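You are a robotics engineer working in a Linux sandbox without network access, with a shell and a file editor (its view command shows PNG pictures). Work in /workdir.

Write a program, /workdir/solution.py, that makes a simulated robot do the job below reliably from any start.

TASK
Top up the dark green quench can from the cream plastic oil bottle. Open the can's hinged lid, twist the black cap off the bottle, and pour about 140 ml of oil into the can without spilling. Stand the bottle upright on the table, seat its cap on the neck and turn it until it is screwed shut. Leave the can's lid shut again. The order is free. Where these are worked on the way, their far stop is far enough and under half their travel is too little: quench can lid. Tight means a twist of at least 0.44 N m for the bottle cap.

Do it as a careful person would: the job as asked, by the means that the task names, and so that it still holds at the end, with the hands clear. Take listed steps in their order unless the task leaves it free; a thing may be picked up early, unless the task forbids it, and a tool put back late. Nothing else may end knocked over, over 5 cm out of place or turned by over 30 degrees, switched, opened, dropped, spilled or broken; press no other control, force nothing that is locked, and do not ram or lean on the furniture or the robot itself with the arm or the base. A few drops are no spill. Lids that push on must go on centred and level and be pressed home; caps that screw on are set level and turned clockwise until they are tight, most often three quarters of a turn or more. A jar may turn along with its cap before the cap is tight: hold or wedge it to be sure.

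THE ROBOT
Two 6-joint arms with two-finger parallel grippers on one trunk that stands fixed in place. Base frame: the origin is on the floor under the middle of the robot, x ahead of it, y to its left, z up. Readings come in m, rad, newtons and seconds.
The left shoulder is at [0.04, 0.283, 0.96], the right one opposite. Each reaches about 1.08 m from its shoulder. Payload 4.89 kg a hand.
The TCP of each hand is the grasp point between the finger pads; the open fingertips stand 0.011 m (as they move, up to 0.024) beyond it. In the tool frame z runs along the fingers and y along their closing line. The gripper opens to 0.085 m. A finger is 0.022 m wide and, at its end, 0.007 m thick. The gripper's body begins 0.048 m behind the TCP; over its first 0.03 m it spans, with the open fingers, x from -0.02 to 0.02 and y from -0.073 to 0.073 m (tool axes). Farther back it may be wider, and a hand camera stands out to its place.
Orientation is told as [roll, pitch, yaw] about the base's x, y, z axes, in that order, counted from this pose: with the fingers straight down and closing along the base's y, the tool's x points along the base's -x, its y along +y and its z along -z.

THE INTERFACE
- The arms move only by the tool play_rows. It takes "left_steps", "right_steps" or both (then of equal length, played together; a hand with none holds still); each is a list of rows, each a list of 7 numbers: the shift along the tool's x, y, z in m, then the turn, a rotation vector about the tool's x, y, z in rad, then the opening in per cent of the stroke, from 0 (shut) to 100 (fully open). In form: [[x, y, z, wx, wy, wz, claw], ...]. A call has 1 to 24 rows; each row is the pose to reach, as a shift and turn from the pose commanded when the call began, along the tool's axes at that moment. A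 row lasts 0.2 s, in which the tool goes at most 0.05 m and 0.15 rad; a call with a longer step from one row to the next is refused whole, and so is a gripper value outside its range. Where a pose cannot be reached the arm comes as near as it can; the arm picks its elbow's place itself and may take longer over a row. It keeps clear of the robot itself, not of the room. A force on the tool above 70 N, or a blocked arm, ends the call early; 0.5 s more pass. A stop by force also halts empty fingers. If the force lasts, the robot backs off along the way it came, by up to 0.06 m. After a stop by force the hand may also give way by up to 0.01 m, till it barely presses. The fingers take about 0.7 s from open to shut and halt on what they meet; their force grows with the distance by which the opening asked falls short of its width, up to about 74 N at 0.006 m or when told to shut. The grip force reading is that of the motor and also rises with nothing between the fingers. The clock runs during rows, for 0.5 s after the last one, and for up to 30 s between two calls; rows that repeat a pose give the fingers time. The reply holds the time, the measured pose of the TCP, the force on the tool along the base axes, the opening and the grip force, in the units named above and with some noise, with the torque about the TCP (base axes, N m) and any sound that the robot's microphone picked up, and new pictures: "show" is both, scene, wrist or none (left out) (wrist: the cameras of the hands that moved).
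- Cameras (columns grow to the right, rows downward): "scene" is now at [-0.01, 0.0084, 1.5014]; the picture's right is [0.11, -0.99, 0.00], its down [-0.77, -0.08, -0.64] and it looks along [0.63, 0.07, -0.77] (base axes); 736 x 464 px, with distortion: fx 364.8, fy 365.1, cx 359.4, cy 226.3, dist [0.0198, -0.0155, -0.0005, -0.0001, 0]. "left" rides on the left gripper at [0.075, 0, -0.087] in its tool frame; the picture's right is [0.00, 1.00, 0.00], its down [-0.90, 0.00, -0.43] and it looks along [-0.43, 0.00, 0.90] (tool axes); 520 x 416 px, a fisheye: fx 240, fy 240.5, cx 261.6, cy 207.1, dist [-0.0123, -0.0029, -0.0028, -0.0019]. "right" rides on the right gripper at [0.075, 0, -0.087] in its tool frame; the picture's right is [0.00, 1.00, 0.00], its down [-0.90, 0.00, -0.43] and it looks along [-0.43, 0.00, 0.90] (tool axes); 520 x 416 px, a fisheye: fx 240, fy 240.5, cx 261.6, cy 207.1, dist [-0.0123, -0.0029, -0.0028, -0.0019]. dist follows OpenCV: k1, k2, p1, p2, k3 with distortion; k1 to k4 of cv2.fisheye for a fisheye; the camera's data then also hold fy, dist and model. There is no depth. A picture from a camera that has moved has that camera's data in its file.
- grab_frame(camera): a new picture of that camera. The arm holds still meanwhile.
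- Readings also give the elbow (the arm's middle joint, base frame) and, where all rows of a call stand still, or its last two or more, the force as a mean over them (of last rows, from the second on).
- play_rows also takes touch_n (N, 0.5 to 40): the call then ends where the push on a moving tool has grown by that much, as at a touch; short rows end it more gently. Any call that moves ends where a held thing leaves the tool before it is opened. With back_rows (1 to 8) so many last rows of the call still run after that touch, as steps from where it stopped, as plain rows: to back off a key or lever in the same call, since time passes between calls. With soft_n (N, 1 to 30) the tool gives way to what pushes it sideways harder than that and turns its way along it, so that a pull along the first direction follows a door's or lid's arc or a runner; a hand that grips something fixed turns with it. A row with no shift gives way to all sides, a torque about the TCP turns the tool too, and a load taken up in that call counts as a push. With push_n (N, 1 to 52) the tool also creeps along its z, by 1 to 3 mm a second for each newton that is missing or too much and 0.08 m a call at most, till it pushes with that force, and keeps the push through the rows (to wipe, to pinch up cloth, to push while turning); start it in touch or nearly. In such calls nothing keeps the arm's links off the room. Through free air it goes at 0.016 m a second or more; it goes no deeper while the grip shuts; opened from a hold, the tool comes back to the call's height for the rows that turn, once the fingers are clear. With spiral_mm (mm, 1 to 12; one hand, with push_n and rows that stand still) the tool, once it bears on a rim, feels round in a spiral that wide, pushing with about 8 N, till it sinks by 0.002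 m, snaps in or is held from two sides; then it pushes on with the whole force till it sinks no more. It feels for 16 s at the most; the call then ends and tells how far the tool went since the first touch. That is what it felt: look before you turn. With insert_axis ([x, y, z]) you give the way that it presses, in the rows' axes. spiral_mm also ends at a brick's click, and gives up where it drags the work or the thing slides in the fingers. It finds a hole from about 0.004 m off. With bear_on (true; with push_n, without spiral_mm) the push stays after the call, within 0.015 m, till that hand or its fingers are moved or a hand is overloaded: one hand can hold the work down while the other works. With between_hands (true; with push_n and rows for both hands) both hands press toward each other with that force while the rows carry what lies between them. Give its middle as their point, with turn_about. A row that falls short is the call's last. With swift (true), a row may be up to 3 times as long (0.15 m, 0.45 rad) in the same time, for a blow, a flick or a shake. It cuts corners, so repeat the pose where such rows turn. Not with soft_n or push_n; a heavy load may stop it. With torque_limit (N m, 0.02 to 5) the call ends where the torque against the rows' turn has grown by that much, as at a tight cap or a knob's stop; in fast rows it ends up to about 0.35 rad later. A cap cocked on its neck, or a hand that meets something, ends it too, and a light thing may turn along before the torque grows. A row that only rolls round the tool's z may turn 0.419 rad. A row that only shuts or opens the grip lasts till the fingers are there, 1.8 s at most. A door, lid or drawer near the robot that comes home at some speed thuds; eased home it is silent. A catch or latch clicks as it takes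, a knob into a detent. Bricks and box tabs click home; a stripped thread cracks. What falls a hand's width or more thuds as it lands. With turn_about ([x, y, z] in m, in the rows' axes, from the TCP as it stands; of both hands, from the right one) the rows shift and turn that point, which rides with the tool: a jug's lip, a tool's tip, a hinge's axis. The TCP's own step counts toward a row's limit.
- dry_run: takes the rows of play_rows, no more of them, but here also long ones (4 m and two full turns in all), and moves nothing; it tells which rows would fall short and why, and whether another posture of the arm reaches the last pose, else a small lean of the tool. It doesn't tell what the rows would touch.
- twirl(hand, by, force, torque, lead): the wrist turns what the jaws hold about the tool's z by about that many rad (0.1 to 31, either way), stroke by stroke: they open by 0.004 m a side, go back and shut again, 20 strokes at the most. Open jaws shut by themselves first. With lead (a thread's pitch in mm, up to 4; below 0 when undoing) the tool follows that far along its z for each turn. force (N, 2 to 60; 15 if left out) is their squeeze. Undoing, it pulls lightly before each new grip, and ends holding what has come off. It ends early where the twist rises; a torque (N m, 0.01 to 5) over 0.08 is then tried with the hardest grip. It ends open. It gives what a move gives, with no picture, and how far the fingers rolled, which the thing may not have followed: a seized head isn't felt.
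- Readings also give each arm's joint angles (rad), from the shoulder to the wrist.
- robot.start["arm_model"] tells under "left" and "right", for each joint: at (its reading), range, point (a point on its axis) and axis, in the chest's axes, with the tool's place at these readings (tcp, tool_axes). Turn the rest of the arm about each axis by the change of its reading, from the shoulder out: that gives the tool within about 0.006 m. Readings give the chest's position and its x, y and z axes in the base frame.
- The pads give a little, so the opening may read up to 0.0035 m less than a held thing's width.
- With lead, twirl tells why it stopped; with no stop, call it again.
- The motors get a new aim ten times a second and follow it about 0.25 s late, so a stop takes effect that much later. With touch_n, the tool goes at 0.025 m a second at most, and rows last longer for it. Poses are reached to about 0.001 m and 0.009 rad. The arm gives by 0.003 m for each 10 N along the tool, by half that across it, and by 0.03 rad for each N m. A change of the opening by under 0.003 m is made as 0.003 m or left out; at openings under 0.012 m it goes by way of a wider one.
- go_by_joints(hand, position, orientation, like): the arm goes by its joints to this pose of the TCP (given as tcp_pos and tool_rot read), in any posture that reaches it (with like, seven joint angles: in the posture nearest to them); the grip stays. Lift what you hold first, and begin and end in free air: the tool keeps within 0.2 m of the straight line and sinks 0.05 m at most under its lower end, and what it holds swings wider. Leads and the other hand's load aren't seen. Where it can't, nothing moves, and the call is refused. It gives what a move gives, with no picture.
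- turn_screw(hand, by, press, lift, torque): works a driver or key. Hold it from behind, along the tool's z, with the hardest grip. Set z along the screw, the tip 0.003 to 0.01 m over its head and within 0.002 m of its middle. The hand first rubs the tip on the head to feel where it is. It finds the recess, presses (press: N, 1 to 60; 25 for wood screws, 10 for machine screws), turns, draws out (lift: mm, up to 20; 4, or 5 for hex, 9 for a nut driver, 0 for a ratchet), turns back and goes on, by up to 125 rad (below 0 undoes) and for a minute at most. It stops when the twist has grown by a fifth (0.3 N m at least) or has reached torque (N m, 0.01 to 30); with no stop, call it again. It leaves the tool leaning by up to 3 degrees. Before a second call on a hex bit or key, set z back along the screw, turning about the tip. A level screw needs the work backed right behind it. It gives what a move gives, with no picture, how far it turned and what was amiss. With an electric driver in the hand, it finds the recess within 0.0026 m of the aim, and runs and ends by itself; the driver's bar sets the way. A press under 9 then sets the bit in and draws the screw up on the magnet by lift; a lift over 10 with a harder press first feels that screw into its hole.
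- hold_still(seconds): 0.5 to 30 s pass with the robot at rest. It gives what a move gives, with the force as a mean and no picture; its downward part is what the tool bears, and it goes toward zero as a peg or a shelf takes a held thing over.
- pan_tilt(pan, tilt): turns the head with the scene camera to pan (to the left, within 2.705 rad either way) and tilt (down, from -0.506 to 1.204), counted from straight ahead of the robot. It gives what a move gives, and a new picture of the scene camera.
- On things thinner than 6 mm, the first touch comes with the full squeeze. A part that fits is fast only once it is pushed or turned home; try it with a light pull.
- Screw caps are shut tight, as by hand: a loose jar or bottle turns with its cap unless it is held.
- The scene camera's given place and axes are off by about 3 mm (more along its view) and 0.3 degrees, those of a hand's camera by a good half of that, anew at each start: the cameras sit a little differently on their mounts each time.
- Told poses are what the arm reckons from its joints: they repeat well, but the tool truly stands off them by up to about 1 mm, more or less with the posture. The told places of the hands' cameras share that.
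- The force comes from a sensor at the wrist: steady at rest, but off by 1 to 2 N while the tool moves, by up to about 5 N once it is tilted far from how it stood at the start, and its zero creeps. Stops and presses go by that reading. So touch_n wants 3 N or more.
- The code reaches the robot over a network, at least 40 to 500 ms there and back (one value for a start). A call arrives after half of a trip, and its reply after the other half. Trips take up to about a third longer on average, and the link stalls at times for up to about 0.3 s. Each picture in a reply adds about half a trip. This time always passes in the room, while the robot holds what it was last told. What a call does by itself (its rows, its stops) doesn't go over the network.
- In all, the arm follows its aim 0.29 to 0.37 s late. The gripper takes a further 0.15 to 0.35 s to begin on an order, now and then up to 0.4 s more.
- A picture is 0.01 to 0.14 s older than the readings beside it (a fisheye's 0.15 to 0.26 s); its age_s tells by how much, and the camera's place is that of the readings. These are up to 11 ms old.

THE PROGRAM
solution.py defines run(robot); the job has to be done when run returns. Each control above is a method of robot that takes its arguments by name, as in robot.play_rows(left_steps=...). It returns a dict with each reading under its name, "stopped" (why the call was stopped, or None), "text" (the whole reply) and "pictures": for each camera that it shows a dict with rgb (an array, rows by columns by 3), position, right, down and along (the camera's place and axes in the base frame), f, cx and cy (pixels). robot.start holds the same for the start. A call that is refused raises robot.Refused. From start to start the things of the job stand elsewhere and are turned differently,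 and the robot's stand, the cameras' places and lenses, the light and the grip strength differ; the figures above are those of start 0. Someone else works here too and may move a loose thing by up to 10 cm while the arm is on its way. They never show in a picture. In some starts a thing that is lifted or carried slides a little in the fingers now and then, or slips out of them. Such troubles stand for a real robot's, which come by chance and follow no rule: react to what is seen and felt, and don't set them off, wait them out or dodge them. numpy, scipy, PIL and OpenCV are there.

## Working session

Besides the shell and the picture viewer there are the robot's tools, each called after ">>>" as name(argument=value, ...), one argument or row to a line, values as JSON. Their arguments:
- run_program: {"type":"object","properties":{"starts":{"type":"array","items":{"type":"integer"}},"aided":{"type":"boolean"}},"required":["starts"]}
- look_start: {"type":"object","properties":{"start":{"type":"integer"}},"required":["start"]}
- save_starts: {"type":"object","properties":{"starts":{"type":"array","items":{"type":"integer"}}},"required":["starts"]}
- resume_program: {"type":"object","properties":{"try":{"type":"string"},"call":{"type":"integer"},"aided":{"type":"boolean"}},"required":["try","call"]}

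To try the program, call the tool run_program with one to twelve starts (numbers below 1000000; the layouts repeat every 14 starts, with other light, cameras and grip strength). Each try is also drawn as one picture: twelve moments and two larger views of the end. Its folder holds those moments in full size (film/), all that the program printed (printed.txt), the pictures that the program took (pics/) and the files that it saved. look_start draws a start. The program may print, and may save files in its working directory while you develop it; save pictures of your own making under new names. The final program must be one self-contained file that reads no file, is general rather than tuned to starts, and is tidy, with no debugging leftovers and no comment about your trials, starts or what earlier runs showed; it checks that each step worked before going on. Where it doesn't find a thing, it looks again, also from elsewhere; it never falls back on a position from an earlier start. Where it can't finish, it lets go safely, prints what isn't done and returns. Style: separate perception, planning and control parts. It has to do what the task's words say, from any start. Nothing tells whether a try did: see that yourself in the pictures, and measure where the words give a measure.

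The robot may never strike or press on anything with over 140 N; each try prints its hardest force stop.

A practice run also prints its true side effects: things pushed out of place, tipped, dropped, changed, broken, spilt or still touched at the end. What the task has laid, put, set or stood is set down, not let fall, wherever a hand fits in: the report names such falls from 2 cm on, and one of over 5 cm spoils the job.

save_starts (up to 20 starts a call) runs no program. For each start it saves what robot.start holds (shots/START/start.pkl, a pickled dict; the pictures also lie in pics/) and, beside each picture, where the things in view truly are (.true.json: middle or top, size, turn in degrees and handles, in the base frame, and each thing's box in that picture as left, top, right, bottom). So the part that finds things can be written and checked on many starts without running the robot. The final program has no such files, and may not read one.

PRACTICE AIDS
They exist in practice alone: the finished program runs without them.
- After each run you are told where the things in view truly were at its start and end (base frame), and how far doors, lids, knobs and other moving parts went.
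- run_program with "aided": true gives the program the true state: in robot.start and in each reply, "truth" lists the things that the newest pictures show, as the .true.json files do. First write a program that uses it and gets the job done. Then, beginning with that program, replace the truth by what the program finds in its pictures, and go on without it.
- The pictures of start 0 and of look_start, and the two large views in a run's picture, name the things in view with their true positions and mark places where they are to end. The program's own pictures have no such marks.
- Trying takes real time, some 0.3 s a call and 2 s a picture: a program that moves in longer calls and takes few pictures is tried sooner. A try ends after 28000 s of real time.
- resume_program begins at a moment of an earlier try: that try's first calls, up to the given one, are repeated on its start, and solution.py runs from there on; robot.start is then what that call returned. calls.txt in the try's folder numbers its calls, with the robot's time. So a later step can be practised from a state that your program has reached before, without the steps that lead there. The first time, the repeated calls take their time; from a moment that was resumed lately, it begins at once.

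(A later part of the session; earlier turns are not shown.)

```bash
cd /workdir; cat src/c_plan.py
```

```text
# ======================================================================================
# Planning. "Ease" is clearance or joint room over the amount wished for: 1 is comfortable,
# 0 is a collision or a limit.
# ======================================================================================

GRIP_HEIGHT = 0.10                  # of the holding hand on the bottle
CARRY_LIFT = 0.055
CAP_GRIP_Z = TABLE_Z + CAP_TOP + 0.008
KNOB_OPENING, FULL_OPENING = 0.047, 0.085
KNOB_STANDOFF, BOTTLE_STANDOFF = 0.05, 0.11
MOST_TILT = np.radians(112)
LEAST_EASE = 0.3
BAR_AT, BAR_RADIUS, BAR_HEIGHT = np.array([-0.095, -0.365]), 0.04, 0.16     # leans on the table's right end


def cylinder_distance(points, middle, axis, radius, half_length):
    offset = points - middle
    along = offset @ axis
    radial = np.sqrt(np.maximum(np.sum(offset ** 2, -1) - along ** 2, 0.0)) - radius
    axial = np.abs(along) - half_length
    return np.hypot(np.maximum(radial, 0), np.maximum(axial, 0)) + np.minimum(np.maximum(radial, axial), 0)


def standing_distance(points, xy, radius, height):
    return cylinder_distance(points, at_height(xy, TABLE_Z), UP, radius, height)


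@dataclass
class World:
    """What the arms have to keep clear of."""
    table: Table
    tins: list
    can: Can = None
    bottle: object = None           # its place, or None while it is carried
    spheres: object = None          # the other arm: centres and radii
    knob: bool = True

    def distance(self, points):
        height, to_back = points[..., 2] - TABLE_Z, TABLE_HALF[0] - self.table.local(points)[..., 0]
        beam = np.hypot(np.maximum(to_back + 0.02, 0), np.maximum(np.abs(height - 0.465) - 0.06, 0))
        bar = standing_distance(points, self.table.centre + BAR_AT @ self.table.axes, BAR_RADIUS, BAR_HEIGHT)
        parts, can = [height, to_back + 0.06, beam, bar], self.can
        if can is not None:
            parts += [standing_distance(points, can.xy, CAN_RADIUS, RIM_Z - TABLE_Z),
                      cylinder_distance(points, can.lid_centre, can.lid_axes[:, 2], LID_RADIUS, LID_HALF)]
        parts += [standing_distance(points, tin, 0.048, 0.035) for tin in self.tins]
        if self.knob and can is not None:
            parts.append(np.linalg.norm(points - can.knob, axis=-1) - KNOB_RADIUS)
        if self.bottle is not None:
            parts += [standing_distance(points, self.bottle, r, h) for r, h in ((0.035, 0.14), (0.02, CAP_TOP))]
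        if self.spheres is not None:
            centres, radii = self.spheres
            parts.append((cdist(points.reshape(-1, 3), centres) - radii).min(-1).reshape(points.shape[:-1]) - 0.015)
        return np.min(parts, 0)


def hand_outline(opening, loaded):
    """Spheres round the hand, and the bottle in it: x, y, z, radius, clearance wished for."""
    half, tip = opening / 2, 0.012 - 0.013 * (opening / FULL_OPENING) ** 2
    spheres = [(0, 0, -0.068, 0.02, 0.012), (0.082, 0, -0.1, 0.023, 0.02), (0.055, 0, -0.113, 0.018, 0.02),
               (-0.043, 0, -0.102, 0.026, 0.02)] + [(0, 0, z, 0.042, 0.02) for z in (-0.115, -0.15, -0.19)]
    for side in (-1, 1):
        spheres += [(0, side * (half + 0.005), z, 0.012, 0.009) for z in (tip, tip - 0.014, tip - 0.028)]
        spheres += [(0, side * (half + 0.012), -0.038, 0.017, 0.015), (0, side * 0.035, -0.085, 0.022, 0.02),
                    (0, side * (0.042 + 0.28 * half), -0.063, 0.021, 0.02)]
    if loaded:
        spheres += [(h - GRIP_HEIGHT, 0, 0, r, 0.012) for h, r in
                    ((0.02, 0.04), (0.055, 0.036), (0.09, 0.036), (0.122, 0.035), (0.155, 0.024), (0.185, 0.018))]
    return np.array(spheres)


class Body:
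    """One arm's kinematics and outline. Joint vectors have seven entries, the third unused.

    A level grip with the camera on top needs the wrist flipped: its sixth entry is then negative.
    """
    UPPER, FORE, SIDE, WRIST, HAND = 0.425, 0.392, 0.134, 0.1, 0.2421

    def __init__(self, side, start):
        model = start["arm_model"][side]
        self.sign = 1.0 if side == "left" else -1.0
        self.base = np.add(model["point"][0], start["chest position"])
        self.limits = np.array(model["range"], float)

    def forward(self, q):
        """Tool poses, and points along the arm from the upper arm to the wrist."""
        swing = spin(2, -self.sign * q[..., 0])
        inward = -self.sign * self.SIDE * swing[..., 1]
        elbow = self.base + self.UPPER * (swing @ spin(1, q[..., 1]))[..., 2]
        wrist = elbow + self.FORE * (swing @ spin(1, q[..., 1] + q[..., 3]))[..., 2]
        axes = swing @ spin(1, q[..., 1] + q[..., 3] - q[..., 4])
        flange = wrist + inward + self.WRIST * axes[..., 0]
        axes = axes @ spin(0, self.sign * (q[..., 5] - np.pi / 2)) @ spin(2, self.sign * q[..., 6]) @ TOOL_DOWN
        points = [self.base + inward + (elbow - self.base) * k for k in (0.5, 0.75, 1.0)]
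        points += [elbow + (wrist - elbow) * k for k in np.linspace(0, 1, 6)]
        points += [wrist + inward / 2, wrist + inward, flange]
        return pose_at(flange + self.HAND * axes[..., 2], axes), np.stack(points, -2)

    def inverse(self, pose, flipped):
        """Joint vectors for poses; NaN where out of reach."""
        axes, s = pose[..., :3, :3], self.sign
        flange = pose[..., :3, 3] - self.HAND * axes[..., 2] - self.base
        with np.errstate(invalid="ignore"):
            swing = np.arctan2(flange[..., 1], flange[..., 0]) + s * np.arcsin(
                self.SIDE / np.hypot(flange[..., 0], flange[..., 1]))
            axes = spin(2, -swing) @ axes
            z, flip = axes[..., 2], -1.0 if flipped else 1.0
            bend = flip * np.arccos(np.clip(-s * z[..., 1], -1, 1))
            pitch = np.arctan2(-flip * z[..., 0], -flip * z[..., 2])
            out = np.sum(flange * heading(swing), -1) - self.WRIST * np.cos(pitch)
            up = flange[..., 2] + self.WRIST * np.sin(pitch)
            elbow = np.arccos((out ** 2 + up ** 2 - self.UPPER ** 2 - self.FORE ** 2) / (2 * self.UPPER * self.FORE))
        lean = np.arctan2(out, up) - np.arctan2(self.FORE * np.sin(elbow), self.UPPER + self.FORE * np.cos(elbow))
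        roll = spin(0, s * (np.pi / 2 - bend)) @ spin(1, -pitch) @ axes @ TOOL_DOWN
        return np.stack([-s * swing, lean, 0 * lean, elbow, wrap(lean + elbow - pitch - 1.8) + 1.8, bend,
                         s * np.arctan2(roll[..., 1, 0], roll[..., 0, 0])], -1)

    def outline(self, q, opening, loaded=False):
        """Centres, radii and wished clearances of spheres round the arm; the hand's come last."""
        pose, links = self.forward(q)
        hand = hand_outline(opening, loaded)
        centres = np.concatenate([links, place(pose[..., None, :, :], hand[:, :3])], -2)
        return centres, np.append(np.full(12, 0.06), hand[:, 3]), np.append(np.full(12, 0.035), hand[:, 4])

    def ease(self, q, world, opening, loaded=False):
        """The least of joint room, distance from singular postures and clearance, at most 1."""
        room = np.delete(np.minimum(q - self.limits[:, 0], self.limits[:, 1] - q), 2, -1).min(-1) / 0.2
        ease = np.nan_to_num(np.min([room, q[..., 3] / 0.4 - 0.2, np.abs(np.sin(q[..., 5])) / 0.4], 0), nan=-1.0)
        ease, fit = np.minimum(ease, 1.0), ease > 0
        if fit.any():
            centres, radii, wished = self.outline(q[fit], opening, loaded)
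            clear = world.distance(centres) - radii
            clear[:, 8:] = np.minimum(clear[:, 8:], centres[:, 8:, 0] - radii[8:] - 0.14)
            own = np.linalg.norm(centres[:, 12:19, None] - centres[:, None, 4:9], axis=-1).min(-1)
            clear[:, 12:19] = np.minimum(clear[:, 12:19], own - radii[12:19] - 0.05)
            ease[fit] = np.minimum(ease[fit], (clear / wished).min(-1))
        return ease

    def path_ease(self, poses, flipped, world, opening, loaded=False):
        """Ease of paths given as poses [path, step]; `world` may be a list with one for each step."""
        q = self.inverse(poses, flipped)
        worlds = world if isinstance(world, list) else [world] * q.shape[1]
        ease = np.where(np.abs(np.diff(q, axis=1)).max((1, 2), initial=0.0) < 2.0, 1.0, -1.0)
        ease[np.isnan(q).any((1, 2))] = -1.0
        for step, surroundings in enumerate(worlds):
            fit = ease > 0
            ease[fit] = np.minimum(ease[fit], self.ease(q[fit, step], surroundings, opening, loaded))
        return ease


def choose(ease, cost, what):
    """Index of the choice with the most ease less cost, and that value."""
    value = np.where(ease >= LEAST_EASE, ease - cost, -np.inf)
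    if not np.isfinite(value).any():
        raise Trouble(f"no clear way to {what}")
    return int(np.argmax(value)), float(value.max())


def best_plan(plans, what):
    """Of plans that end with their value, the best."""
    if not plans:
        raise Trouble(f"no clear way to {what}")
    return max(plans, key=lambda plan: plan[-1])


def plan_route(body, world, start, goal, opening, loaded):
    """Joint vectors to pass from start to goal (in one posture), by raised corners where needed."""
    def corners(q):
        pose = body.forward(q)[0]
        up, back = combinations([0.0, 0.05, 0.12, 0.22], [0.0, 0.08, 0.18])
        inward = unit(at_height(body.base - pose[:3, 3], 0.0))
        return body.inverse(shifted(pose, np.outer(up, UP) + np.outer(back, inward)), q[5] < 0)

    def legs(a, b, samples):
        q = a[..., None, :] + np.linspace(0, 1, samples)[:, None] * (b - a)[..., None, :]
        return body.ease(q, world, opening, loaded).min(-1), np.nan_to_num(np.linalg.norm(b - a, axis=-1))

    def settled(ease):
        return np.where(ease >= ends - 0.05, 1.0, ease - max(0.0, min(ends - LEAST_EASE, 0.1)))

    ends = body.ease(np.array([start, goal]), world, opening, loaded).min()
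    if settled(legs(start, goal, 40)[0]) == 1.0:
        return [start, goal]
    first, last = corners(start)[:, None], corners(goal)[None]
    parts = [legs(start, first, 12), legs(first, last, 36), legs(last, goal, 12)]
    ease = settled(np.minimum(np.minimum(parts[0][0], parts[1][0]), parts[2][0]))
    best, _ = choose(ease.ravel(), 0.05 * sum(length for _, length in parts).ravel(), "move the arm there")
    i, j = np.unravel_index(best, ease.shape)
    return [start, first[i, 0], last[0, j], goal]


def hanging(point, yaw):
    """Fingers down, the camera on the side of this bearing."""
    return pose_at(point, frame(-UP, heading(yaw)))


def level(point, facing):
    """Fingers level towards this bearing, the camera on top."""
    return pose_at(point, frame(heading(facing), UP))


def rest_pose(body, flipped):
    """High up near the robot, out of the other arm's way; the wrist is flipped here."""
    joints = [-0.4, -0.3, 0, 1.9, 0.03, -0.8, 0] if flipped else [-0.45, -0.3, 0, 1.5, 1.2, np.pi / 2, -0.45]
    return body.forward(np.array(joints, float))[0]


def plan_view(body, world, target, distance):
    """A pose from which the hand's camera looks down at the target as steeply as it can."""
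    lean, side, yaw = combinations([0.0, 0.2, 0.4, 0.6], [-0.8, 0.0, 0.8], np.radians(np.arange(0, 360, 30)))
    home = bearing(body.base - target)
    sight = np.sin(lean)[:, None] * heading(home + side) + np.outer(np.cos(lean), UP)
    axes = frame(-sight, heading(home + yaw)) @ spin(1, CAMERA_TILT - 0.2)
    poses = pose_at(target + distance * sight - axes @ CAMERA_AT, axes)
    best, value = choose(body.path_ease(poses[:, None], False, world, FULL_OPENING),
                         0.4 * lean + 0.02 * np.abs(wrap(yaw)) + 0.01 * np.abs(side), "look from above")
    return poses[best], value


@dataclass
class KnobGrip:
    """The hand's attitude to the lid: turned about the lid's normal, and pivoting on the knob."""
    twist: object
    lean_shut: object
    lean_open: object
    widest: float

    def pose(self, can):
        lean = self.lean_shut + (self.lean_open - self.lean_shut) * can.angle / self.widest
        axes = can.lid_axes @ spin(2, self.twist) @ spin(1, lean) @ TOOL_DOWN
        return backed(pose_at(can.knob, axes), 0.008)


def plan_swing(body, world, widest):
    """How to hold the knob so that the hand can follow the lid between shut and this angle."""
    twist, shut, wide = (np.radians(a) for a in
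                         combinations(np.arange(-180, 180, 10), np.arange(-60, 61, 20), np.arange(-115, 116, 2.5)))
    cans = [world.can.opened(a) for a in np.linspace(widest, 0, 7)]
    worlds = [replace(world, can=can, knob=False) for can in cans[:1] + cans + cans[-1:]]
    end = KnobGrip(twist, shut, wide, widest).pose(cans[0])
    fit = body.ease(body.inverse(end, False), worlds[0], KNOB_OPENING) >= LEAST_EASE
    twist, shut, wide = twist[fit], shut[fit], wide[fit]
    path = [KnobGrip(twist, shut, wide, widest).pose(can) for can in cans]
    path = np.stack([backed(path[0], KNOB_STANDOFF)] + path + [backed(path[-1], KNOB_STANDOFF)], 1)
    slant = np.arccos(np.clip(-path[:, :, 2, 2], -1, 1)).max(1)
    cost = 0.08 * np.abs(np.sin(twist)) + 0.04 * (np.abs(shut) + np.abs(wide) + np.abs(wide - shut)) + 0.1 * slant
    best, value = choose(body.path_ease(path, False, worlds, KNOB_OPENING), cost, "swing the lid")
    return KnobGrip(twist[best], shut[best], wide[best], widest), value


def plan_opening(body, world):
    """The swing that opens the lid to its stop or, out of reach of that, to where it stays up by itself."""
    plans = []
    for widest, penalty in zip(np.radians([103.5, 95, 92, 89, 86]), (0.0, 0.3, 0.32, 0.38, 0.5)):
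        with suppress(Trouble):
            if widest > np.radians(100):
                plan_swing(body, world, LID_STOP + np.radians(0.5))
            grip, value = plan_swing(body, world, widest)
            plans.append((grip, value - penalty))
            if value > 0.5:
                break
    return best_plan(plans, "swing the lid")


def holding_ease(body, world, places, facings):
    """Ease of coming to a standing bottle from the side, and of lifting it."""
    grips = level(at_height(places, TABLE_Z + GRIP_HEIGHT), facings)
    free = replace(world, bottle=None)
    way_in = np.stack([backed(grips, d) for d in (BOTTLE_STANDOFF, BOTTLE_STANDOFF / 2, 0.0)], 1)
    return np.minimum(body.path_ease(way_in, True, free, FULL_OPENING),
                      body.path_ease(shifted(grips, CARRY_LIFT * UP)[:, None], True, free, FULL_OPENING, True))


def awkwardness(body, places, facings):
    """How far a level hand points away from straight out of its arm."""
    out = np.asarray(places)[..., :2] - body.base[:2]
    return np.abs(wrap(facings - np.arctan2(out[..., 1], out[..., 0])))


def plan_grasp(body, world):
    """The bearing along which to take the bottle."""
    facings = np.radians(np.arange(-110, 111, 5))
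    best, value = choose(holding_ease(body, world, world.bottle, facings),
                         0.1 * awkwardness(body, world.bottle, facings), "reach the bottle")
    return facings[best], value


def cap_views(xy, yaw):
    """Two poses, a quarter turn apart, with the camera straight above this place."""
    yaws = np.stack([yaw - np.pi / 4, yaw + np.pi / 4], -1)
    return hanging(at_height(xy, CAP_GRIP_Z + 0.055)[..., None, :] - CAMERA_AT[0] * heading(yaws), yaws)


def middle_yaw(body, xy):
    """The yaw of a hanging hand at which its last joint is in the middle of its range."""
    return np.pi - body.sign * body.inverse(hanging(at_height(xy, CAP_GRIP_Z), np.pi), False)[..., 6]


def plan_bench(holder, turner, world):
    """Where and along which bearing one hand holds the standing bottle while the other turns its cap."""
    places = world.table.grid(0.03, 0.07)
    if world.bottle is not None:
        places = np.vstack([world.bottle, places])
    start = places[0] if world.bottle is not None else world.can.xy
    free = replace(world, bottle=None)
    yaw = np.nan_to_num(middle_yaw(turner, places))
    turns = hanging(at_height(places, CAP_GRIP_Z)[:, None], yaw[:, None] + np.linspace(-2.4, 2.4, 7))
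    ease = np.minimum(turner.path_ease(turns, False, free, 0.06),
                      turner.path_ease(cap_views(places, yaw), False, free, FULL_OPENING))
    ease = np.minimum(ease, (standing_distance(at_height(places, TABLE_Z), world.can.xy, 0.085, 1.0) - 0.035) / 0.04)
    for tin in world.tins:
        ease = np.minimum(ease, (np.linalg.norm(places - tin, axis=-1) - 0.08) / 0.03)
    index, facings = combinations(np.flatnonzero(ease >= LEAST_EASE), np.radians(np.arange(-90, 91, 10)))
    if not len(index):
        raise Trouble("no room to work on the cap")
    carry = np.linalg.norm(places[index] - start, axis=-1)
    ease = np.minimum(ease[index], holding_ease(holder, world, places[index], facings))
    cost = 0.1 * awkwardness(holder, places[index], facings) + 0.4 * carry + 0.08 * (carry > 0)
    for _ in range(len(index)):
        best, value = choose(ease, cost, "work on the cap with both hands")
        xy, facing = places[index[best]], facings[best]
        held = holder.outline(holder.inverse(level(at_height(xy, TABLE_Z + GRIP_HEIGHT), facing), True), FULL_OPENING)
        beside = turner.path_ease(cap_views(xy, yaw[index[best]])[None], False,
                                  replace(free, spheres=held[:2]), FULL_OPENING)[0]
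        if beside >= ease[best] - 0.1:
            return xy, facing, value
        ease[best] = beside
    raise Trouble("no room to work on the cap")


@dataclass
class Pour:
    """The level hand points along `facing` and rolls one way or the other (`sense`), from a raised start."""
    facing: object
    sense: object
    raised: object
    TILTS = np.radians([0, 40, 55, 70, 90, 115])
    LIP_BACK = [0.115, 0.028, 0.022, 0.018, 0.015, 0.012]       # from the can's axis
    LIP_OVER = [0.12, 0.1, 0.08, 0.058, 0.04, 0.03]           # above its rim

    def pose(self, can_xy, tilt, mouth=(BOTTLE_HEIGHT - GRIP_HEIGHT, 0.0, 0.0)):
        """The hand's pose at this tilt, for a bottle whose mouth lies at `mouth` in the tool's axes."""
        upright = frame(heading(self.facing), UP)
        sense = np.asarray(self.sense, float)[..., None]
        over = np.interp(tilt, self.TILTS, self.LIP_OVER) + self.raised * max(np.cos(tilt), 0.0) ** 1.5
        lip = (at_height(can_xy, RIM_Z) + np.multiply.outer(over, UP)
               - np.interp(tilt, self.TILTS, self.LIP_BACK) * sense * upright[..., 1])
        axes = upright @ spin(2, self.sense * tilt)
        return pose_at(place(pose_at(lip, axes), -(mouth + sense * [0.0, MOUTH_RADIUS, 0.0])), axes)

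    def lookout(self, can_xy):
        """A pose short of the can, with the bottle upright, from which the camera sees the rim."""
        return shifted(backed(self.pose(can_xy, 0.0), 0.08), 0.03 * UP)


def plan_pour(body, world):
    facings, senses, raised = combinations(np.radians(np.arange(-100, 101, 5)), [-1.0, 1.0], np.arange(4) * 0.05)
    ways, xy = Pour(facings, senses, raised), world.can.xy
    path = np.stack([ways.lookout(xy)] + [ways.pose(xy, t) for t in np.linspace(0, MOST_TILT, 12)], 1)
    across = np.cos(facings - senses * np.pi / 2 - world.can.hinge)
    cost = 0.1 * awkwardness(body, path[:, -1, :3, 3], facings) + 0.05 * (1 - across) + 1.5 * raised
    best, value = choose(body.path_ease(path, True, replace(world, bottle=None), 0.07, True), cost, "pour")
    return Pour(facings[best], senses[best], raised[best]), value


def plan_wait(body, world, busy):
    """Where the hand with the cap waits over the table, clear of the spheres that the other arm sweeps."""
    places = world.table.grid(0.05, 0.07)
    index, height = combinations(np.arange(len(places)), [0.08, 0.2, 0.32, 0.45])
    poses = hanging(at_height(places[index], TABLE_Z + height), np.nan_to_num(middle_yaw(body, places[index])))
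    ease = body.path_ease(poses[:, None], False, replace(world, spheres=(busy[0], busy[1] + 0.04)), 0.04)
    ease = np.minimum(ease, np.linalg.norm(places[index] - world.can.xy, axis=-1) / 0.14)
    if ease.max() < 0.8:
        return rest_pose(body, False)
    return poses[choose(ease, 0.5 * height - 0.3 * np.minimum(world.table.margin(places[index]), 0.15), "wait")[0]]
```

```bash
cd /workdir; cat src/d_control.py; cat dev/x1.py; cat dev/common.py
```

```text
# ======================================================================================
# Control
# ======================================================================================

ROWS_A_CALL = 20


class Link:
    """The robot and its latest readings."""

    def __init__(self, robot):
        self.robot, self.readings = robot, robot.start

    def call(self, name, **arguments):
        reply = getattr(self.robot, name)(**arguments)
        if "left_tcp_pos" in reply:
            self.readings = reply
        return reply

    def look(self, camera, settle=True):
        if settle:
            self.call("hold_still", seconds=0.5)
        return View(self.call("grab_frame", camera=camera)["pictures"][camera])


class Arm:
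    def __init__(self, link, side):
        self.link, self.side = link, side
        self.body = Body(side, link.readings)
        self.aim = self.pose                 # the pose last commanded
        self.opening = FULL_OPENING          # the opening last commanded

    def reading(self, name):
        return np.asarray(self.link.readings[f"{self.side}_{name}"], float)

    @property
    def pose(self):
        return pose_at(self.reading("tcp_pos"), from_rpy(self.reading("tool_rot")))

    @property
    def joints(self):
        return self.reading("joint angles")

    @property
    def flipped(self):
        return self.joints[5] < 0

    @property
    def width(self):
        return float(self.reading("grip_width"))

    def spheres(self, loaded=False):
        return self.body.outline(self.joints, self.width, loaded)[:2]

    def look(self, settle=True):
        return self.link.look(self.side, settle)

    def force(self, seconds=0.5):
        self.link.call("hold_still", seconds=seconds)
        return self.reading("mean force")

    def play(self, poses, opening=None, **options):
        """Go through the poses, one a row. Returns why the robot stopped early, or None."""
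        if opening is not None:
            self.opening = opening
        claw = float(np.clip(100 * self.opening / FULL_OPENING, 0, 100))
        for first in range(0, len(poses), ROWS_A_CALL):
            part = np.asarray(poses[first:first + ROWS_A_CALL])
            steps = np.linalg.inv(self.aim) @ part
            rows = np.column_stack([steps[:, :3, 3], turn_of(steps[:, :3, :3]), np.full(len(part), claw)])
            stopped = self.link.call("play_rows", **{f"{self.side}_steps": rows.tolist()}, **options)["stopped"]
            self.aim = part[-1]
            if stopped or "push_n" in options:
                self.recover_aim()
            if stopped:
                return stopped
        return None

    def recover_aim(self):
        """After the robot has changed the commanded pose by itself, take it from the readings."""
        pose = self.pose
        if pose[:3, 2] @ self.aim[:3, 2] > np.cos(0.025):
            pose[:3, :3] = frame(self.aim[:3, 2], pose[:3, 0])
        self.aim = pose

    def follow(self, poses, opening=None):
        """Go through the poses and make sure of having arrived."""
        stopped = self.play(poses, opening)
        if not stopped and not self.is_at(poses[-1]):
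            self.link.call("hold_still", seconds=1.0)
        if stopped or not self.is_at(poses[-1]):
            self.recover_aim()
            raise Trouble(f"the {self.side} arm did not get there ({stopped or 'it fell short'})")

    def is_at(self, pose):
        miss = np.linalg.inv(pose) @ self.pose
        return norm(miss[:3, 3]) < 0.015 and norm(turn_of(miss[:3, :3])) < 0.05

    def line(self, goal, step):
        """Poses along the straight way to the goal, about `step` apart."""
        shift, swing = goal[:3, 3] - self.aim[:3, 3], turn_of(self.aim[:3, :3].T @ goal[:3, :3])
        count = int(max(norm(shift), norm(swing) / 3) / step) + 1
        return [pose_at(self.aim[:3, 3] + k * shift, self.aim[:3, :3] @ turn(k * swing))
                for k in np.arange(1, count + 1) / count]

    def move(self, goal, step=0.02, opening=None):
        self.follow(self.line(goal, step), opening)

    def trim(self, goal):
        """Take out what the arm lags behind its aim, so that it truly stands at the goal."""
        for _ in range(2):
            self.link.call("hold_still", seconds=0.5)
            self.play(self.line(goal @ np.linalg.inv(self.pose) @ self.aim, 0.01))

    def set_opening(self, opening):
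        self.play([self.aim] * 4, opening)

    def travel(self, goal, flipped, world, opening=None, loaded=False, step=0.044):
        """Go to a pose along a clear way, flipping the wrist at the resting place if need be."""
        if flipped != self.flipped:
            self.travel(rest_pose(self.body, self.flipped), self.flipped, world, opening)
            self.flip()
        end = self.body.inverse(goal, flipped)
        if np.isnan(end).any():
            raise Trouble(f"out of the {self.side} arm's reach")
        corners = np.array(plan_route(self.body, world, self.joints, end, max(self.width, opening or 0.0), loaded))
        fine = np.concatenate([np.linspace(a, b, 100, endpoint=False) for a, b in zip(corners, corners[1:])] + [[end]])
        poses = self.body.forward(fine)[0]
        poses = poses + (self.aim - poses[0]) * np.linspace(1, 0, len(poses))[:, None, None] * [0, 0, 0, 1]
        hops = np.linalg.inv(poses[:-1]) @ poses[1:]
        covered = np.cumsum(np.maximum(np.linalg.norm(hops[:, :3, 3], axis=1),
                                       np.linalg.norm(turn_of(hops[:, :3, :3]), axis=1) / 2.8))
        marks = np.linspace(0, covered[-1], int(covered[-1] / (0.9 * step)) + 2)[1:-1]
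        self.follow(list(poses[np.searchsorted(covered, marks) + 1]) + [goal], opening)
        if norm(self.pose[:3, 3] - goal[:3, 3]) > 0.002:
            self.recover_aim()
            self.move(goal)

    def flip(self):
        flipped = not self.flipped
        goal = rest_pose(self.body, flipped)
        self.link.call("go_by_joints", hand=self.side, position=goal[:3, 3].tolist(),
                       orientation=to_rpy(goal[:3, :3]).tolist(), like=self.body.inverse(goal, flipped).tolist())
        self.aim = goal
        if self.flipped != flipped or not self.is_at(goal):
            self.recover_aim()
            raise Trouble(f"the {self.side} wrist did not flip")

    def twirl(self, **arguments):
        reply = self.link.call("twirl", hand=self.side, **arguments)
        self.link.call("hold_still", seconds=0.5)
        self.recover_aim()
        return reply


import pickle
np.set_printoptions(precision=4, suppress=True)
SAVED = []
def truth(link):
    t = link.call('grab_frame', camera='scene')['truth'] if link.readings is not link.robot.start else link.readings['truth']
    return {x['name']: x for x in (t['things'] if isinstance(t, dict) else t)}
class X:
    def __init__(s, robot):
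        s.link = Link(robot); s.arms = {k: Arm(s.link, k) for k in ('left', 'right')}; s.T = {}
        s.note(robot.start)
        call = s.link.call
        def spy(name, **kw):
            r = call(name, **kw)
            s.note(r)
            if r.get('stopped') or name in ('twirl', 'go_by_joints') or 'sound' in r['text'] or 'hear' in r['text']:
                print('   [%s]' % name, [l for l in r['text'].split('\n') if not l.startswith(('left_', 'right_', 'chest', 'head', 'left joints', 'right joints'))])
            s.last = r
            return r
        s.link.call = spy
    def note(s, r):
        t = r.get('truth') or []
        for x in (t['things'] if isinstance(t, dict) else t): s.T[x['name']] = x
    def look(s, arm, label, settle=True, **extra):
        v = arm.look(settle); pic = s.last['pictures'][arm.side]
        SAVED.append(dict(label=label, pic=pic, T=dict(s.T), pose=arm.pose, side=arm.side, time=s.last.get('time_s'), width=arm.width, **extra))
        return v
    def can(s):
        lid = s.T['quench can lid']; ax = np.array(lid['axis']); xy = np.array(s.T['oil quench can']['centre'][:2])
        h = bearing(np.cross(ax, UP))
        if heading(h)[:2] @ (np.array(lid['pivot'][:2]) - xy) < 0: h += np.pi
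        return Can(np.array(lid['pivot'][:2]) - HINGE_OUT * heading(h)[:2], h, np.radians(lid['now']))
    def bottle(s): return np.array(s.T['quenching oil bottle']['centre'][:2])
    def other(s, arm): return s.arms['left' if arm.side == 'right' else 'right']
    def go(s, arm, goal, flipped, **kw): arm.travel(goal, flipped, replace(s.w, spheres=s.other(arm).spheres()), **kw)
    def rest(s, arm): s.go(arm, rest_pose(arm.body, arm.flipped), arm.flipped)
    def swing(s, arm, grip, a0, a1):
        can = s.w.can
        s.go(arm, backed(grip.pose(can), KNOB_STANDOFF), False, opening=KNOB_OPENING)
        s.look(arm, 'knob_standoff'); s.w.can = can = s.can()
        arm.move(grip.pose(can), 0.015); f0 = arm.force(); arm.set_opening(0.0204); print('knob width', arm.width, arm.reading('grasp_force'), arm.force() - f0)
        A = np.linspace(can.angle, a1, 5) if a1 > 0 else np.append(np.linspace(can.angle, 0.1, 4), 0.0)
        for a, b in zip(A, A[1:]):
            arm.follow([grip.pose(can.opened(x)) for x in np.linspace(a, b, 7)[1:]]); print('  ', round(np.degrees(b)), arm.force() - f0, arm.width)
        s.w.can = can.opened(a1)
        arm.set_opening(KNOB_OPENING); arm.move(backed(arm.aim, KNOB_STANDOFF)); s.look(arm, 'knob_after'); print('lid now', s.T['quench can lid']['now'], s.T['oil quench can'])
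    def run(s):
        v = View(s.link.readings['pictures']['scene']); table = find_table([v])[0]
        s.w = w = World(table, s.can(), s.bottle(), spot_tins(v, table)); L, R = s.arms['left'], s.arms['right']
        s.rest(L)
        s.go(R, plan_view(R.body, w, at_height(w.can.xy, LID_Z), 0.2)[0], False); s.look(R, 'lid_top'); w.can = s.can()
        grip, _ = plan_opening(R.body, w); print(grip)
        s.swing(R, grip, 0, grip.widest)
        s.go(R, plan_view(R.body, w, at_height(w.can.xy, LID_Z), 0.24)[0], False, opening=FULL_OPENING); s.look(R, 'open_top'); w.can = s.can()
        plans = []
        for H in (L, R):
            with suppress(Trouble):
                g, b, p = plan_grasp(H.body, w), plan_bench(H.body, s.other(H).body, w), plan_pour(H.body, w)
                plans.append((g[-1] + b[-1] + p[-1], H, g[0], b[:2], p[0]))
        _, H, facing, (xy, bench), pour = max(plans, key=lambda p: p[0]); C = s.other(H); print('holder', H.side, facing, xy, bench, pour)
        s.rest(C)
        for k in range(3):
            hold = level(at_height(w.bottle, TABLE_Z + GRIP_HEIGHT), facing)
            s.go(H, backed(hold, BOTTLE_STANDOFF), True, opening=FULL_OPENING); s.look(H, 'bottle_standoff')
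            moved = norm(s.bottle() - w.bottle); w.bottle = s.bottle()
            if moved < 0.01: break
            print('MOVED', moved); facing = plan_grasp(H.body, w)[0]
        xy, bench, _ = plan_bench(H.body, C.body, w)
        hold = level(at_height(w.bottle, TABLE_Z + GRIP_HEIGHT), facing)
        H.move(hold); s.look(H, 'bottle_between'); H.set_opening(0.0); print('bottle', H.width); s.look(H, 'bottle_held')
        if norm(xy - w.bottle) > 0.005:
            w.bottle = None
            H.move(shifted(hold, CARRY_LIFT * UP), 0.01); s.look(H, 'bottle_lifted')
            hold = level(at_height(xy, TABLE_Z + GRIP_HEIGHT), bench)
            s.go(H, shifted(hold, CARRY_LIFT * UP), True, loaded=True, step=0.025); s.look(H, 'bottle_carried')
            H.move(shifted(hold, 0.025 * UP)); print(H.play(H.line(shifted(hold, -0.004 * UP), 0.002), touch_n=4), H.pose[:3, 3])
            H.set_opening(FULL_OPENING); H.move(hold); H.set_opening(0.0); s.look(H, 'bottle_held')
        w.bottle = xy
        yaw = middle_yaw(C.body, xy)
        for p in cap_views(xy, yaw): s.go(C, p, False, opening=0.06); s.look(C, 'cap_top')
        cap = np.array(s.T['bottle cap']['centre'][:2]); print('cap', cap, hold[:3, 3])
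        top = hanging(at_height(cap, CAP_GRIP_Z), yaw)
        C.move(shifted(top, 0.045 * UP)); C.move(top, 0.01); C.trim(top); f0 = C.force(); s.look(H, 'cap_between'); C.set_opening(0.0); print('cap', C.width, C.force() - f0)
        s.look(C, 'cap_gripped')
        for k in range(3):
            r = C.twirl(by=-8.0, force=40, torque=2.0, lead=-3.0)
            if r['stopped']: break
        C.opening = 0.0; off = C.pose; print('off', off[:3, 3], C.joints, C.width); s.look(C, 'cap_off'); s.look(H, 'cap_off_side')
        C.move(shifted(off, 0.045 * UP), 0.008); s.look(C, 'cap_lifted'); s.look(H, 'open_held')
        s.go(C, cap_views(xy, yaw)[0], False); s.look(C, 'mouth_top')
        path = np.array([shifted(hold, CARRY_LIFT * UP), pour.lookout(w.can.xy)] + [pour.pose(w.can.xy, t) for t in np.linspace(0, MOST_TILT, 4)])
        q = H.body.inverse(path, True); q = np.concatenate([np.linspace(q[0], q[1], 6), q[2:]]); c, r, _ = H.body.outline(q, 0.07, True)
        wait = plan_wait(C.body, w, (c.reshape(-1, 3), np.tile(r, len(c)))); print('wait', wait[:3, 3]); s.go(C, wait, False); s.look(C, 'cap_wait')
        w.bottle = None
        H.move(shifted(hold, CARRY_LIFT * UP), 0.01); s.look(H, 'open_lifted')
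        s.go(H, pour.lookout(w.can.xy), True, loaded=True, step=0.025); s.look(H, 'lookout'); w.can = s.can()
        H.move(pour.pose(w.can.xy, 0.0)); s.look(H, 'pour', tilt=0.0)
        def tilt_to(a, b): H.follow([pour.pose(w.can.xy, np.radians(t)) for t in np.linspace(a, b, int(abs(b - a) / 4) + 2)[1:]])
        tilt_to(0, 51); a = 51; ml = 0.0; rate = 0.0; t = s.link.readings['time_s']
        while a < 110:
            f1 = H.force()[2]; t1 = s.link.readings['time_s']; s.look(H, 'pour', False, tilt=a); f2 = H.force(1.5)[2]; t2 = s.link.readings['time_s']
            new = (f2 - f1) / (t2 - t1 - 0.5) / 9.81 / 0.88 * 1000
            if new > 3.5 or ml > 0: ml += new * (t2 - t)
            t = t2; print('  tilt', a, 'rate', round(new, 1), 'ml', round(ml), f1, f2, t2)
            if ml + 1.5 * new > 135: break
            b = a + (3 if ml == 0 else 1.5 if new < 5 else 0.7); tilt_to(a, b); a = b
        tilt_to(a, a - 15); s.link.call('hold_still', seconds=2); s.look(H, 'pour', tilt=a - 15); tilt_to(a - 15, 45); s.link.call('hold_still', seconds=3); s.look(H, 'pour', tilt=45)
        tilt_to(45, 0); H.move(pour.lookout(w.can.xy)); s.look(H, 'lookout')
        s.go(H, shifted(hold, CARRY_LIFT * UP), True, loaded=True, step=0.025); s.look(H, 'open_lifted')
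        H.move(shifted(hold, 0.025 * UP)); print(H.play(H.line(shifted(hold, -0.004 * UP), 0.002), touch_n=4), H.pose[:3, 3], hold[:3, 3])
        H.set_opening(FULL_OPENING); H.move(hold); H.set_opening(0.0); s.look(H, 'open_held'); w.bottle = xy
        s.go(C, cap_views(xy, yaw)[0], False); s.look(C, 'mouth_top')
        b = s.T['quenching oil bottle']; print(b, s.T['bottle cap'], C.pose[:3, 3])
        seat = hanging(at_height(s.bottle(), off[2, 3]), yaw)
        C.move(shifted(seat, 0.04 * UP)); C.move(shifted(seat, 0.012 * UP), 0.01); C.trim(shifted(seat, 0.012 * UP)); s.look(H, 'cap_over'); s.look(C, 'cap_over_top'); print(s.T['bottle cap'])
        f0 = C.force(); print(C.play(C.line(shifted(seat, -0.008 * UP), 0.002), touch_n=5), C.pose[:3, 3] - off[:3, 3], C.force() - f0); s.look(H, 'cap_seated'); print(s.T['bottle cap'])
        for k in range(3):
            r = C.twirl(by=8.0, force=30, torque=0.8, lead=3.0); print(C.pose[:3, 3], C.width); s.look(H, 'cap_shut'); print(s.T['bottle cap'], s.T['quenching oil bottle'])
            if r['stopped']: break
        C.set_opening(0.06); C.move(shifted(C.aim, 0.06 * UP)); s.look(H, 'cap_done'); s.rest(C)
        H.set_opening(FULL_OPENING); H.move(backed(hold, BOTTLE_STANDOFF)); s.look(H, 'bottle_left'); s.rest(H)
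        s.go(R, plan_view(R.body, w, at_height(w.can.xy, LID_Z), 0.24)[0], False, opening=FULL_OPENING); s.look(R, 'open_top_after'); w.can = s.can(); print('lid', np.degrees(w.can.angle))
        grip, _ = plan_swing(R.body, w, w.can.angle)
        s.swing(R, grip, w.can.angle, 0.0)
        s.rest(R)
def run(robot):
    try: X(robot).run()
    finally: pickle.dump(SAVED, open('saved.pkl', 'wb'))
import sys, json, pickle, time, types, glob, os
import numpy as np
def build(parts='abc'):
    src=''.join(open(f).read() for f in sorted(glob.glob('/workdir/src/*.py')) if os.path.basename(f)[0] in parts)
    m=types.ModuleType('sol'); sys.modules['sol']=m; open('/tmp/sol_build.py','w').write(src); exec(compile(src,'/tmp/sol_build.py','exec'),m.__dict__); return m
def shot(n):
    d=pickle.load(open(f'/workdir/shots/{n}/start.pkl','rb'))
    T={}
    for c in ('scene','left','right'):
        for t in json.load(open(f'/workdir/shots/{n}/pics/000_{c}.true.json'))['things']: T[t['name']]=t
    return d,T
import cv2
def samples(labels, runs='*'):
    out=[]
    for f in sorted(glob.glob(f'/workdir/runs/{runs}/saved.pkl')):
        for i,s in enumerate(pickle.load(open(f,'rb'))):
            if s['label'] in labels: s['run']=f.split('/')[-2]; s['i']=i; out.append(s)
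    return out
def tile(ims,cols,out='/tmp/m.png'):
    h=max(i.shape[0] for i in ims); w=max(i.shape[1] for i in ims)
    W=np.zeros((h*((len(ims)+cols-1)//cols),w*cols,3),np.uint8)
    for k,i in enumerate(ims): W[k//cols*h:k//cols*h+i.shape[0],k%cols*w:k%cols*w+i.shape[1]]=i
    cv2.imwrite(out,W[:,:,::-1])
def show(s,scale=1,g=0.7,box=None,pts=(),text=''):
    im=(255*(np.asarray(s['pic']['rgb'])/255.)**g).astype(np.uint8); o=np.zeros(2)
    if box is not None:
        x,y,r=map(int,box); im=cv2.copyMakeBorder(im,400,400,400,400,0)[y+400-r:y+400+r,x+400-r:x+400+r]; o=np.array([x-r,y-r])
    im=np.ascontiguousarray(cv2.resize(im,None,fx=scale,fy=scale,interpolation=cv2.INTER_CUBIC if scale>1 else cv2.INTER_AREA))
    for P,col in pts:
        for p in np.reshape(P,(-1,2)):
            if np.isfinite(p).all() and np.abs(p).max()<3000: cv2.circle(im,tuple(np.round(((p-o+.5)*scale-.5)*16).astype(int)),12,col,-1,cv2.LINE_AA,4)
    cv2.putText(im,f"{s['run'][:3]}_{s['run'][9:]} {s['i']} {s['label']} {text}",(3,12),0,0.42,(255,255,0),1); return im
```

```bash
cd /workdir; cat dev/v1.py dev/t_can.py dev/t_bot.py dev/t_oil.py dev/t_plan.py dev/t_flow.py; ls runs; cat runs/012_start2/printed.txt | head -120; ls runs/012_start2
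```

```text
import sys; sys.path.insert(0,'/workdir/dev')
from common import *
S=build('abc')
def can_of(T):
    lid=T['quench can lid']; ax=np.array(lid['axis']); xy=np.array(T['oil quench can']['centre'][:2])
    h=S.bearing(np.cross(ax,S.UP))
    if S.heading(h)[:2]@(np.array(lid['pivot'][:2])-xy)<0: h+=np.pi
    return S.Can(np.array(lid['pivot'][:2])-S.HINGE_OUT*S.heading(h)[:2],h,np.radians(lid['now']))
if __name__=='__main__':
    ims=[]
    for s in samples(sys.argv[1].split(',')):
        v=S.View(s['pic']); c=can_of(s['T'])
        uv=v.pixels(S.at_height(c.xy,S.LID_Z))[0]
        ims.append(show(s,2,0.6,(uv[0],uv[1],int(sys.argv[2])),text='%.0f'%np.degrees(c.angle)))
    print(len(ims)); tile(ims[:int(sys.argv[4]) if len(sys.argv)>4 else 99],int(sys.argv[3]))
_M={}
def mount(s):
    k=(s['run'],s['side'])
    if k not in _M:
        d,_=shot(int(s['run'].split('start')[1])); side=s['side']
        _M[k]=S.see_mount(S.View(d['pictures'][side]),S.pose_at(d[side+'_tcp_pos'],S.from_rpy(d[side+'_tool_rot'])))
    return _M[k]
def view(s):
    return S.View(s['pic']).seen_from(S.place(s['pose'],mount(s)))
np.set_printoptions(precision=1,suppress=True,linewidth=200)
import sys; sys.path.insert(0,'/workdir/dev')
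from common import *
from v1 import S, can_of, view
rng=np.random.default_rng(0); ims=[]
for s in samples(sys.argv[1].split(',')):
    v=view(s); c=can_of(s['T']); t=time.time()
    near=c.xy+rng.uniform(-.02,.02,2)
    f=S.see_shut_can(v,near,0.1) if c.angle<.1 else S.see_open_can(v,S.Can(near,c.hinge+rng.normal()*.1),0.1)
    if f is None: print(s['run'],s['label'],'NONE',S.LOG[-1]); f=c
    else: print(s['run'],s['label'],(f.xy-c.xy)*1000,'hinge %.1f angle %.1f (%.0f)'%(np.degrees(S.wrap(f.hinge-c.hinge)),np.degrees(f.angle-c.angle),np.degrees(c.angle)),'knob',(f.knob-s['T']['quench can lid']['handles'][0])*1000,'sup %.2f t %.2f'%(S.LOG[-1],time.time()-t))
    uv=v.pixels(S.at_height(c.xy,S.LID_Z))[0]
    ims.append(show(s,1.7,0.6,(uv[0],uv[1],150),[(v.pixels(l)[0],(255,0,0)) for l in S.can_outline(f,v.eye)]))
tile(ims[::int(sys.argv[2])][:9],3)
import sys; sys.path.insert(0,'/workdir/dev')
from common import *
from v1 import S, can_of, view
rng=np.random.default_rng(0)
for s in samples(['bottle_standoff','bottle_left']):
    b=np.array(s['T']['quenching oil bottle']['centre'][:2]); t=time.time()
    f=S.see_standing_bottle(view(s),b+rng.uniform(-.1,.1,2),0.13,True)
    print(s['run'],s['label'],None if f is None else (f-b)*1000,'sup %.2f t %.2f'%(S.LOG[-1],time.time()-t))
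for s in samples(['cap_top','mouth_top']):
    b=np.array(s['T']['quenching oil bottle']['centre'][:2]); t=time.time()
    f=S.see_bottle_top(view(s),b+rng.uniform(-.01,.01,2),s['label']=='cap_top')
    print(s['run'],s['label'],None if f is None else (f-b)*1000,'sup %.2f t %.2f'%(S.LOG[-1],time.time()-t))
for s in samples(['bottle_held','open_held','lookout','open_lifted'])+[p for p in samples(['pour']) if p['tilt'] in (51,78)]:
    b=np.array(s['T']['quenching oil bottle']['centre']); t=time.time()
    f=S.see_held_bottle(view(s),s['pose'],s['label']=='bottle_held')
    print(s['run'],s['label'].ljust(12),S.LOG2[-1]*[1000,1000,1000,57,57],None if f is None else (S.place(s['pose']@f,[0,0,.099])-b)*1000,'sup %.2f t %.2f'%(S.LOG[-1],time.time()-t))
import sys; sys.path.insert(0,'/workdir/dev')
from common import *
from v1 import S, can_of, view
for run in sorted({s['run'] for s in samples(['pour'],sys.argv[1] if len(sys.argv)>1 else '*')}):
    c0=samples(['lid_top'],run)[0]; c=S.see_shut_can(view(c0),can_of(c0['T']).xy,0.02); out=[]; L=[]
    for s in samples(['pour','lookout'],run):
        t=time.time(); d=S.see_oil_depth(view(s),c); out.append('%s:%s'%(round(s.get('tilt',-1)),'--' if d is None else '%.1f'%(d*1000))); L.append([*S.LOG[-2:],S.LOG2[-1][0]])
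    print(run,' '.join(out),np.min(L[2:-1],0)*100,'t %.2f'%(time.time()-t))
from common import *
S=build(); globals().update({k:v for k,v in S.__dict__.items() if k[0]!='_'})
np.set_printoptions(precision=3,suppress=True)
D=np.degrees
def world_of(n):
    d,T=shot(n); v=View(d['pictures']['scene']); table,_=find_table([v]); lid=T['quench can lid']
    xy=np.array(T['oil quench can']['centre'][:2]); can=Can(xy,bearing(np.array(lid['pivot'][:2])-lid['handles'][0][:2]))
    return d,World(table,spot_tins(v,table),can,np.array(T['quenching oil bottle']['centre'][:2]))
def tr(f,*a):
    try: return f(*a)
    except Trouble as e: return None
if __name__=='__main__':
  for n in range(14):
    d,w=world_of(n); B={s:Body(s,d) for s in ('left','right')}; t0=time.time()
    for s,b in B.items():
        q=np.array(d[s+'_joint angles']); assert norm(b.forward(q)[0][:3,3]-d[s+'_tcp_pos'])<0.002; assert norm(b.inverse(b.forward(q)[0],False)-q)<1e-6
        y=middle_yaw(b,np.array([.6,0.])); assert abs(b.inverse(hanging([.6,0,1.],y),False)[6])<1e-3, b.inverse(hanging([.6,0,1.],y),False)
    print(n,'can',w.can.xy,round(D(w.can.hinge)),'bottle',w.bottle,'table',w.table.centre,'tins',np.array(w.tins))
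    wo=replace(w,can=w.can.opened(LID_STOP))
    for s,o in (('left','right'),('right','left')):
        b=B[s]; v=tr(plan_view,b,w,at_height(w.can.xy,LID_Z),0.2); l=tr(plan_opening,b,w); g=tr(plan_grasp,b,wo); be=tr(plan_bench,b,B[o],wo); p=tr(plan_pour,b,wo)
        print('   ',s,'view',v and round(v[1],2),'lid',l and (D([l[0].twist,l[0].lean_shut,l[0].lean_open,l[0].widest]).round(),round(l[1],2)),'grasp',g and (round(D(g[0])),round(g[1],2)),
          'bench',be and (be[0],round(D(be[1])),round(be[2],2)),'pour',p and (round(D(p[0].facing)),int(p[0].sense),float(p[0].raised),round(p[1],2)))
    print('    t',round(time.time()-t0,1))
import sys; sys.path.insert(0,'/workdir/dev')
from common import *
from v1 import S, can_of, view
from scipy.optimize import least_squares
np.set_printoptions(precision=2)
def sim(p,T,A):
    V=0; out=[0]
    for i in range(1,len(T)):
        tm=T[i]-min(1.9,T[i]-T[i-1]-.2)
        for t in np.arange(T[i-1],T[i],0.05):
            a=A[i] if t>T[i]-lead else A[i-1]
            V+=0.05*p[1]*max(a-p[0]-V/p[2],0)**1.5
        out.append(V)
    return np.array(out)
for run in sorted({s['run'] for s in samples(['pour'])}):
    c0=samples(['lid_top'],run)[0]; c=S.see_shut_can(view(c0),can_of(c0['T']).xy,0.02)
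    ss=samples(['pour'],run)[1:-2]; D=np.array([S.see_oil_depth(view(s),c) for s in ss]); V=(np.median(D[:6])-D)*7636
    T=np.array([float(l.split()[-1]) for l in open(f'/workdir/runs/{run}/printed.txt') if l.startswith('  tilt')])[:len(ss)]; A=np.array([s['tilt'] for s in ss]); dt=np.median(np.diff(T)); trip=(dt-2.7)/4.5; lead=0.5+2*trip
    if len(T)!=len(ss): print(run,len(T),len(ss)); continue
    r=least_squares(lambda p:sim(p,T,A)-V,[78,1.,20]); print(run,'dt %.1f'%dt,r.x,np.std(r.fun).round(1),V[-7:].round())
002_start0
003_start0
004_start0
005_start0
006_start0
007_start0
011_start1
012_start0
012_start2
012_start3
012_start4
012_start5
012_start6
012_start7
012_start8
013_start5
014_start12
014_start9
KnobGrip(twist=np.float64(-3.141592653589793), lean_shut=np.float64(0.0), lean_open=np.float64(1.7016960206944713), widest=np.float64(1.8064157758141313))
knob width 0.0216 6.7 [0.52 0.97 0.01]
   26 [ 3.68 -0.12  0.95] 0.0216
   52 [ 2.15 -0.58  2.45] 0.0216
   78 [0.78 1.56 1.59] 0.0216
   104 [ 1.71  0.83 -1.28] 0.0216
lid now 105.0 {'name': 'oil quench can', 'centre': [0.804, -0.159, 0.88], 'size': [0.12, 0.12, 0.18], 'yaw': 70.0, 'tilt': 0, 'foot_top_z': [0.79, 0.97]}
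holder right 0.17453292519943295 [0.7193 0.0676] 0.6981317007977318 Pour(facing=np.float64(0.5235987755982988), sense=np.float64(-1.0))
   [go_by_joints] ['time_s: 63.1']
bottle 0.0676
   [play_rows] ['time_s: 94.7', "stopped in row 15 (right hand): the force on the tool changed by as much as was asked; the commanded pose now lies on the row's line, as far along as the tool got"]
stopped in row 15 (right hand): the force on the tool changed by as much as was asked; the commanded pose now lies on the row's line, as far along as the tool got [0.7201 0.0664 0.8884]
cap [0.72  0.067] [0.7193 0.0676 0.89  ]
cap 0.0352 [-0.26  0.1   0.06]
   [twirl] ['time_s: 160.0', 'fingers rolled: -5.76', 'strokes: 3', 'stopped: it has come off its thread and is still held']
off [0.7194 0.0674 1.0069] [0.311 0.623 0.    1.091 1.714 1.571 2.616] 0.0352
wait [0.7102 0.2301 0.99  ]
  tilt 51 rate -1.4 ml 0 -3.82 -3.85 214.4
  tilt 54 rate 0.9 ml 0 -3.79 -3.77 219.9
  tilt 57 rate 1.0 ml 0 -3.89 -3.87 225.3
  tilt 60 rate -0.5 ml 0 -4.04 -4.05 230.8
  tilt 63 rate -0.9 ml 0 -3.95 -3.97 236.3
  tilt 66 rate 0.5 ml 0 -3.8 -3.79 241.7
  tilt 69 rate -1.9 ml 0 -3.8 -3.84 247.3
  tilt 72 rate 1.0 ml 0 -3.77 -3.75 252.7
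  tilt 75 rate 0.5 ml 0 -3.92 -3.91 258.1
  tilt 78 rate -1.0 ml 0 -3.67 -3.69 263.6
  tilt 81 rate 1.5 ml 0 -3.84 -3.81 268.9
  tilt 84 rate 1.9 ml 0 -3.76 -3.72 274.6
  tilt 87 rate 9.2 ml 50 -3.65 -3.46 280.1
  tilt 87.7 rate 4.2 ml 73 -2.94 -2.85 285.6
  tilt 89.2 rate 7.7 ml 115 -3.04 -2.88 291.0
  tilt 89.9 rate 2.8 ml 131 -2.68 -2.62 296.6
  tilt 91.4 rate 3.9 ml 152 -2.56 -2.48 302.1
   [play_rows] ['time_s: 339.4', "stopped in row 4 (right hand): the force on the tool changed by as much as was asked; the commanded pose now lies on the row's line, as far along as the tool got"]
stopped in row 4 (right hand): the force on the tool changed by as much as was asked; the commanded pose now lies on the row's line, as far along as the tool got [0.7185 0.0678 0.9135] [0.7193 0.0676 0.89  ]
{'name': 'quenching oil bottle', 'centre': [0.72, 0.067, 0.889], 'size': [0.07, 0.07, 0.198], 'yaw': 114.0, 'tilt': 0, 'foot_top_z': [0.79, 0.988]} {'name': 'bottle cap', 'centre': [0.754, 0.001, 1.041], 'size': [0.036, 0.036, 0.016], 'yaw': -112.0, 'tilt': 0, 'foot_top_z': [1.033, 1.049]} [0.7536 0.0009 1.054 ]
{'name': 'bottle cap', 'centre': [0.72, 0.067, 1.006], 'size': [0.036, 0.036, 0.016], 'yaw': -68.0, 'tilt': 0, 'foot_top_z': [0.998, 1.014]}
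None [ 0.0007 -0.0005 -0.0076] [ 0.33  0.64 -0.43]
{'name': 'bottle cap', 'centre': [0.72, 0.067, 0.987], 'size': [0.036, 0.036, 0.016], 'yaw': -68.0, 'tilt': 0, 'foot_top_z': [0.978, 0.995]}
   [twirl] ['time_s: 403.9', 'fingers rolled: 4.765', 'strokes: 4', 'stopped: the twist at the wrist rose to the torque asked for']
[0.7203 0.0674 0.9974] 0.0516
{'name': 'bottle cap', 'centre': [0.72, 0.067, 0.984], 'size': [0.036, 0.036, 0.016], 'yaw': 22.0, 'tilt': 0, 'foot_top_z': [0.975, 0.992]} {'name': 'quenching oil bottle', 'centre': [0.72, 0.067, 0.889], 'size': [0.07, 0.07, 0.198], 'yaw': 114.0, 'tilt': 0, 'foot_top_z': [0.79, 0.988]}
   [go_by_joints] ['time_s: 432.6']
lid 105.00000000000001
knob width 0.0216 6.3 [-0.58 -0.86 -0.07]
   72 [-0.12  0.13 -0.57] 0.0216
   39 [-2.67  0.44 -4.25] 0.0216
   6 [-6.79 -0.51 -3.05] 0.0216
   0 [-6.3  -0.58 -2.1 ] 0.0216
lid now -0.0 {'name': 'oil quench can', 'centre': [0.804, -0.159, 0.88], 'size': [0.12, 0.12, 0.18], 'yaw': 70.0, 'tilt': 0, 'foot_top_z': [0.79, 0.97]}
calls.txt
film
film.png
pics
printed.txt
saved.pkl
solution.py
```

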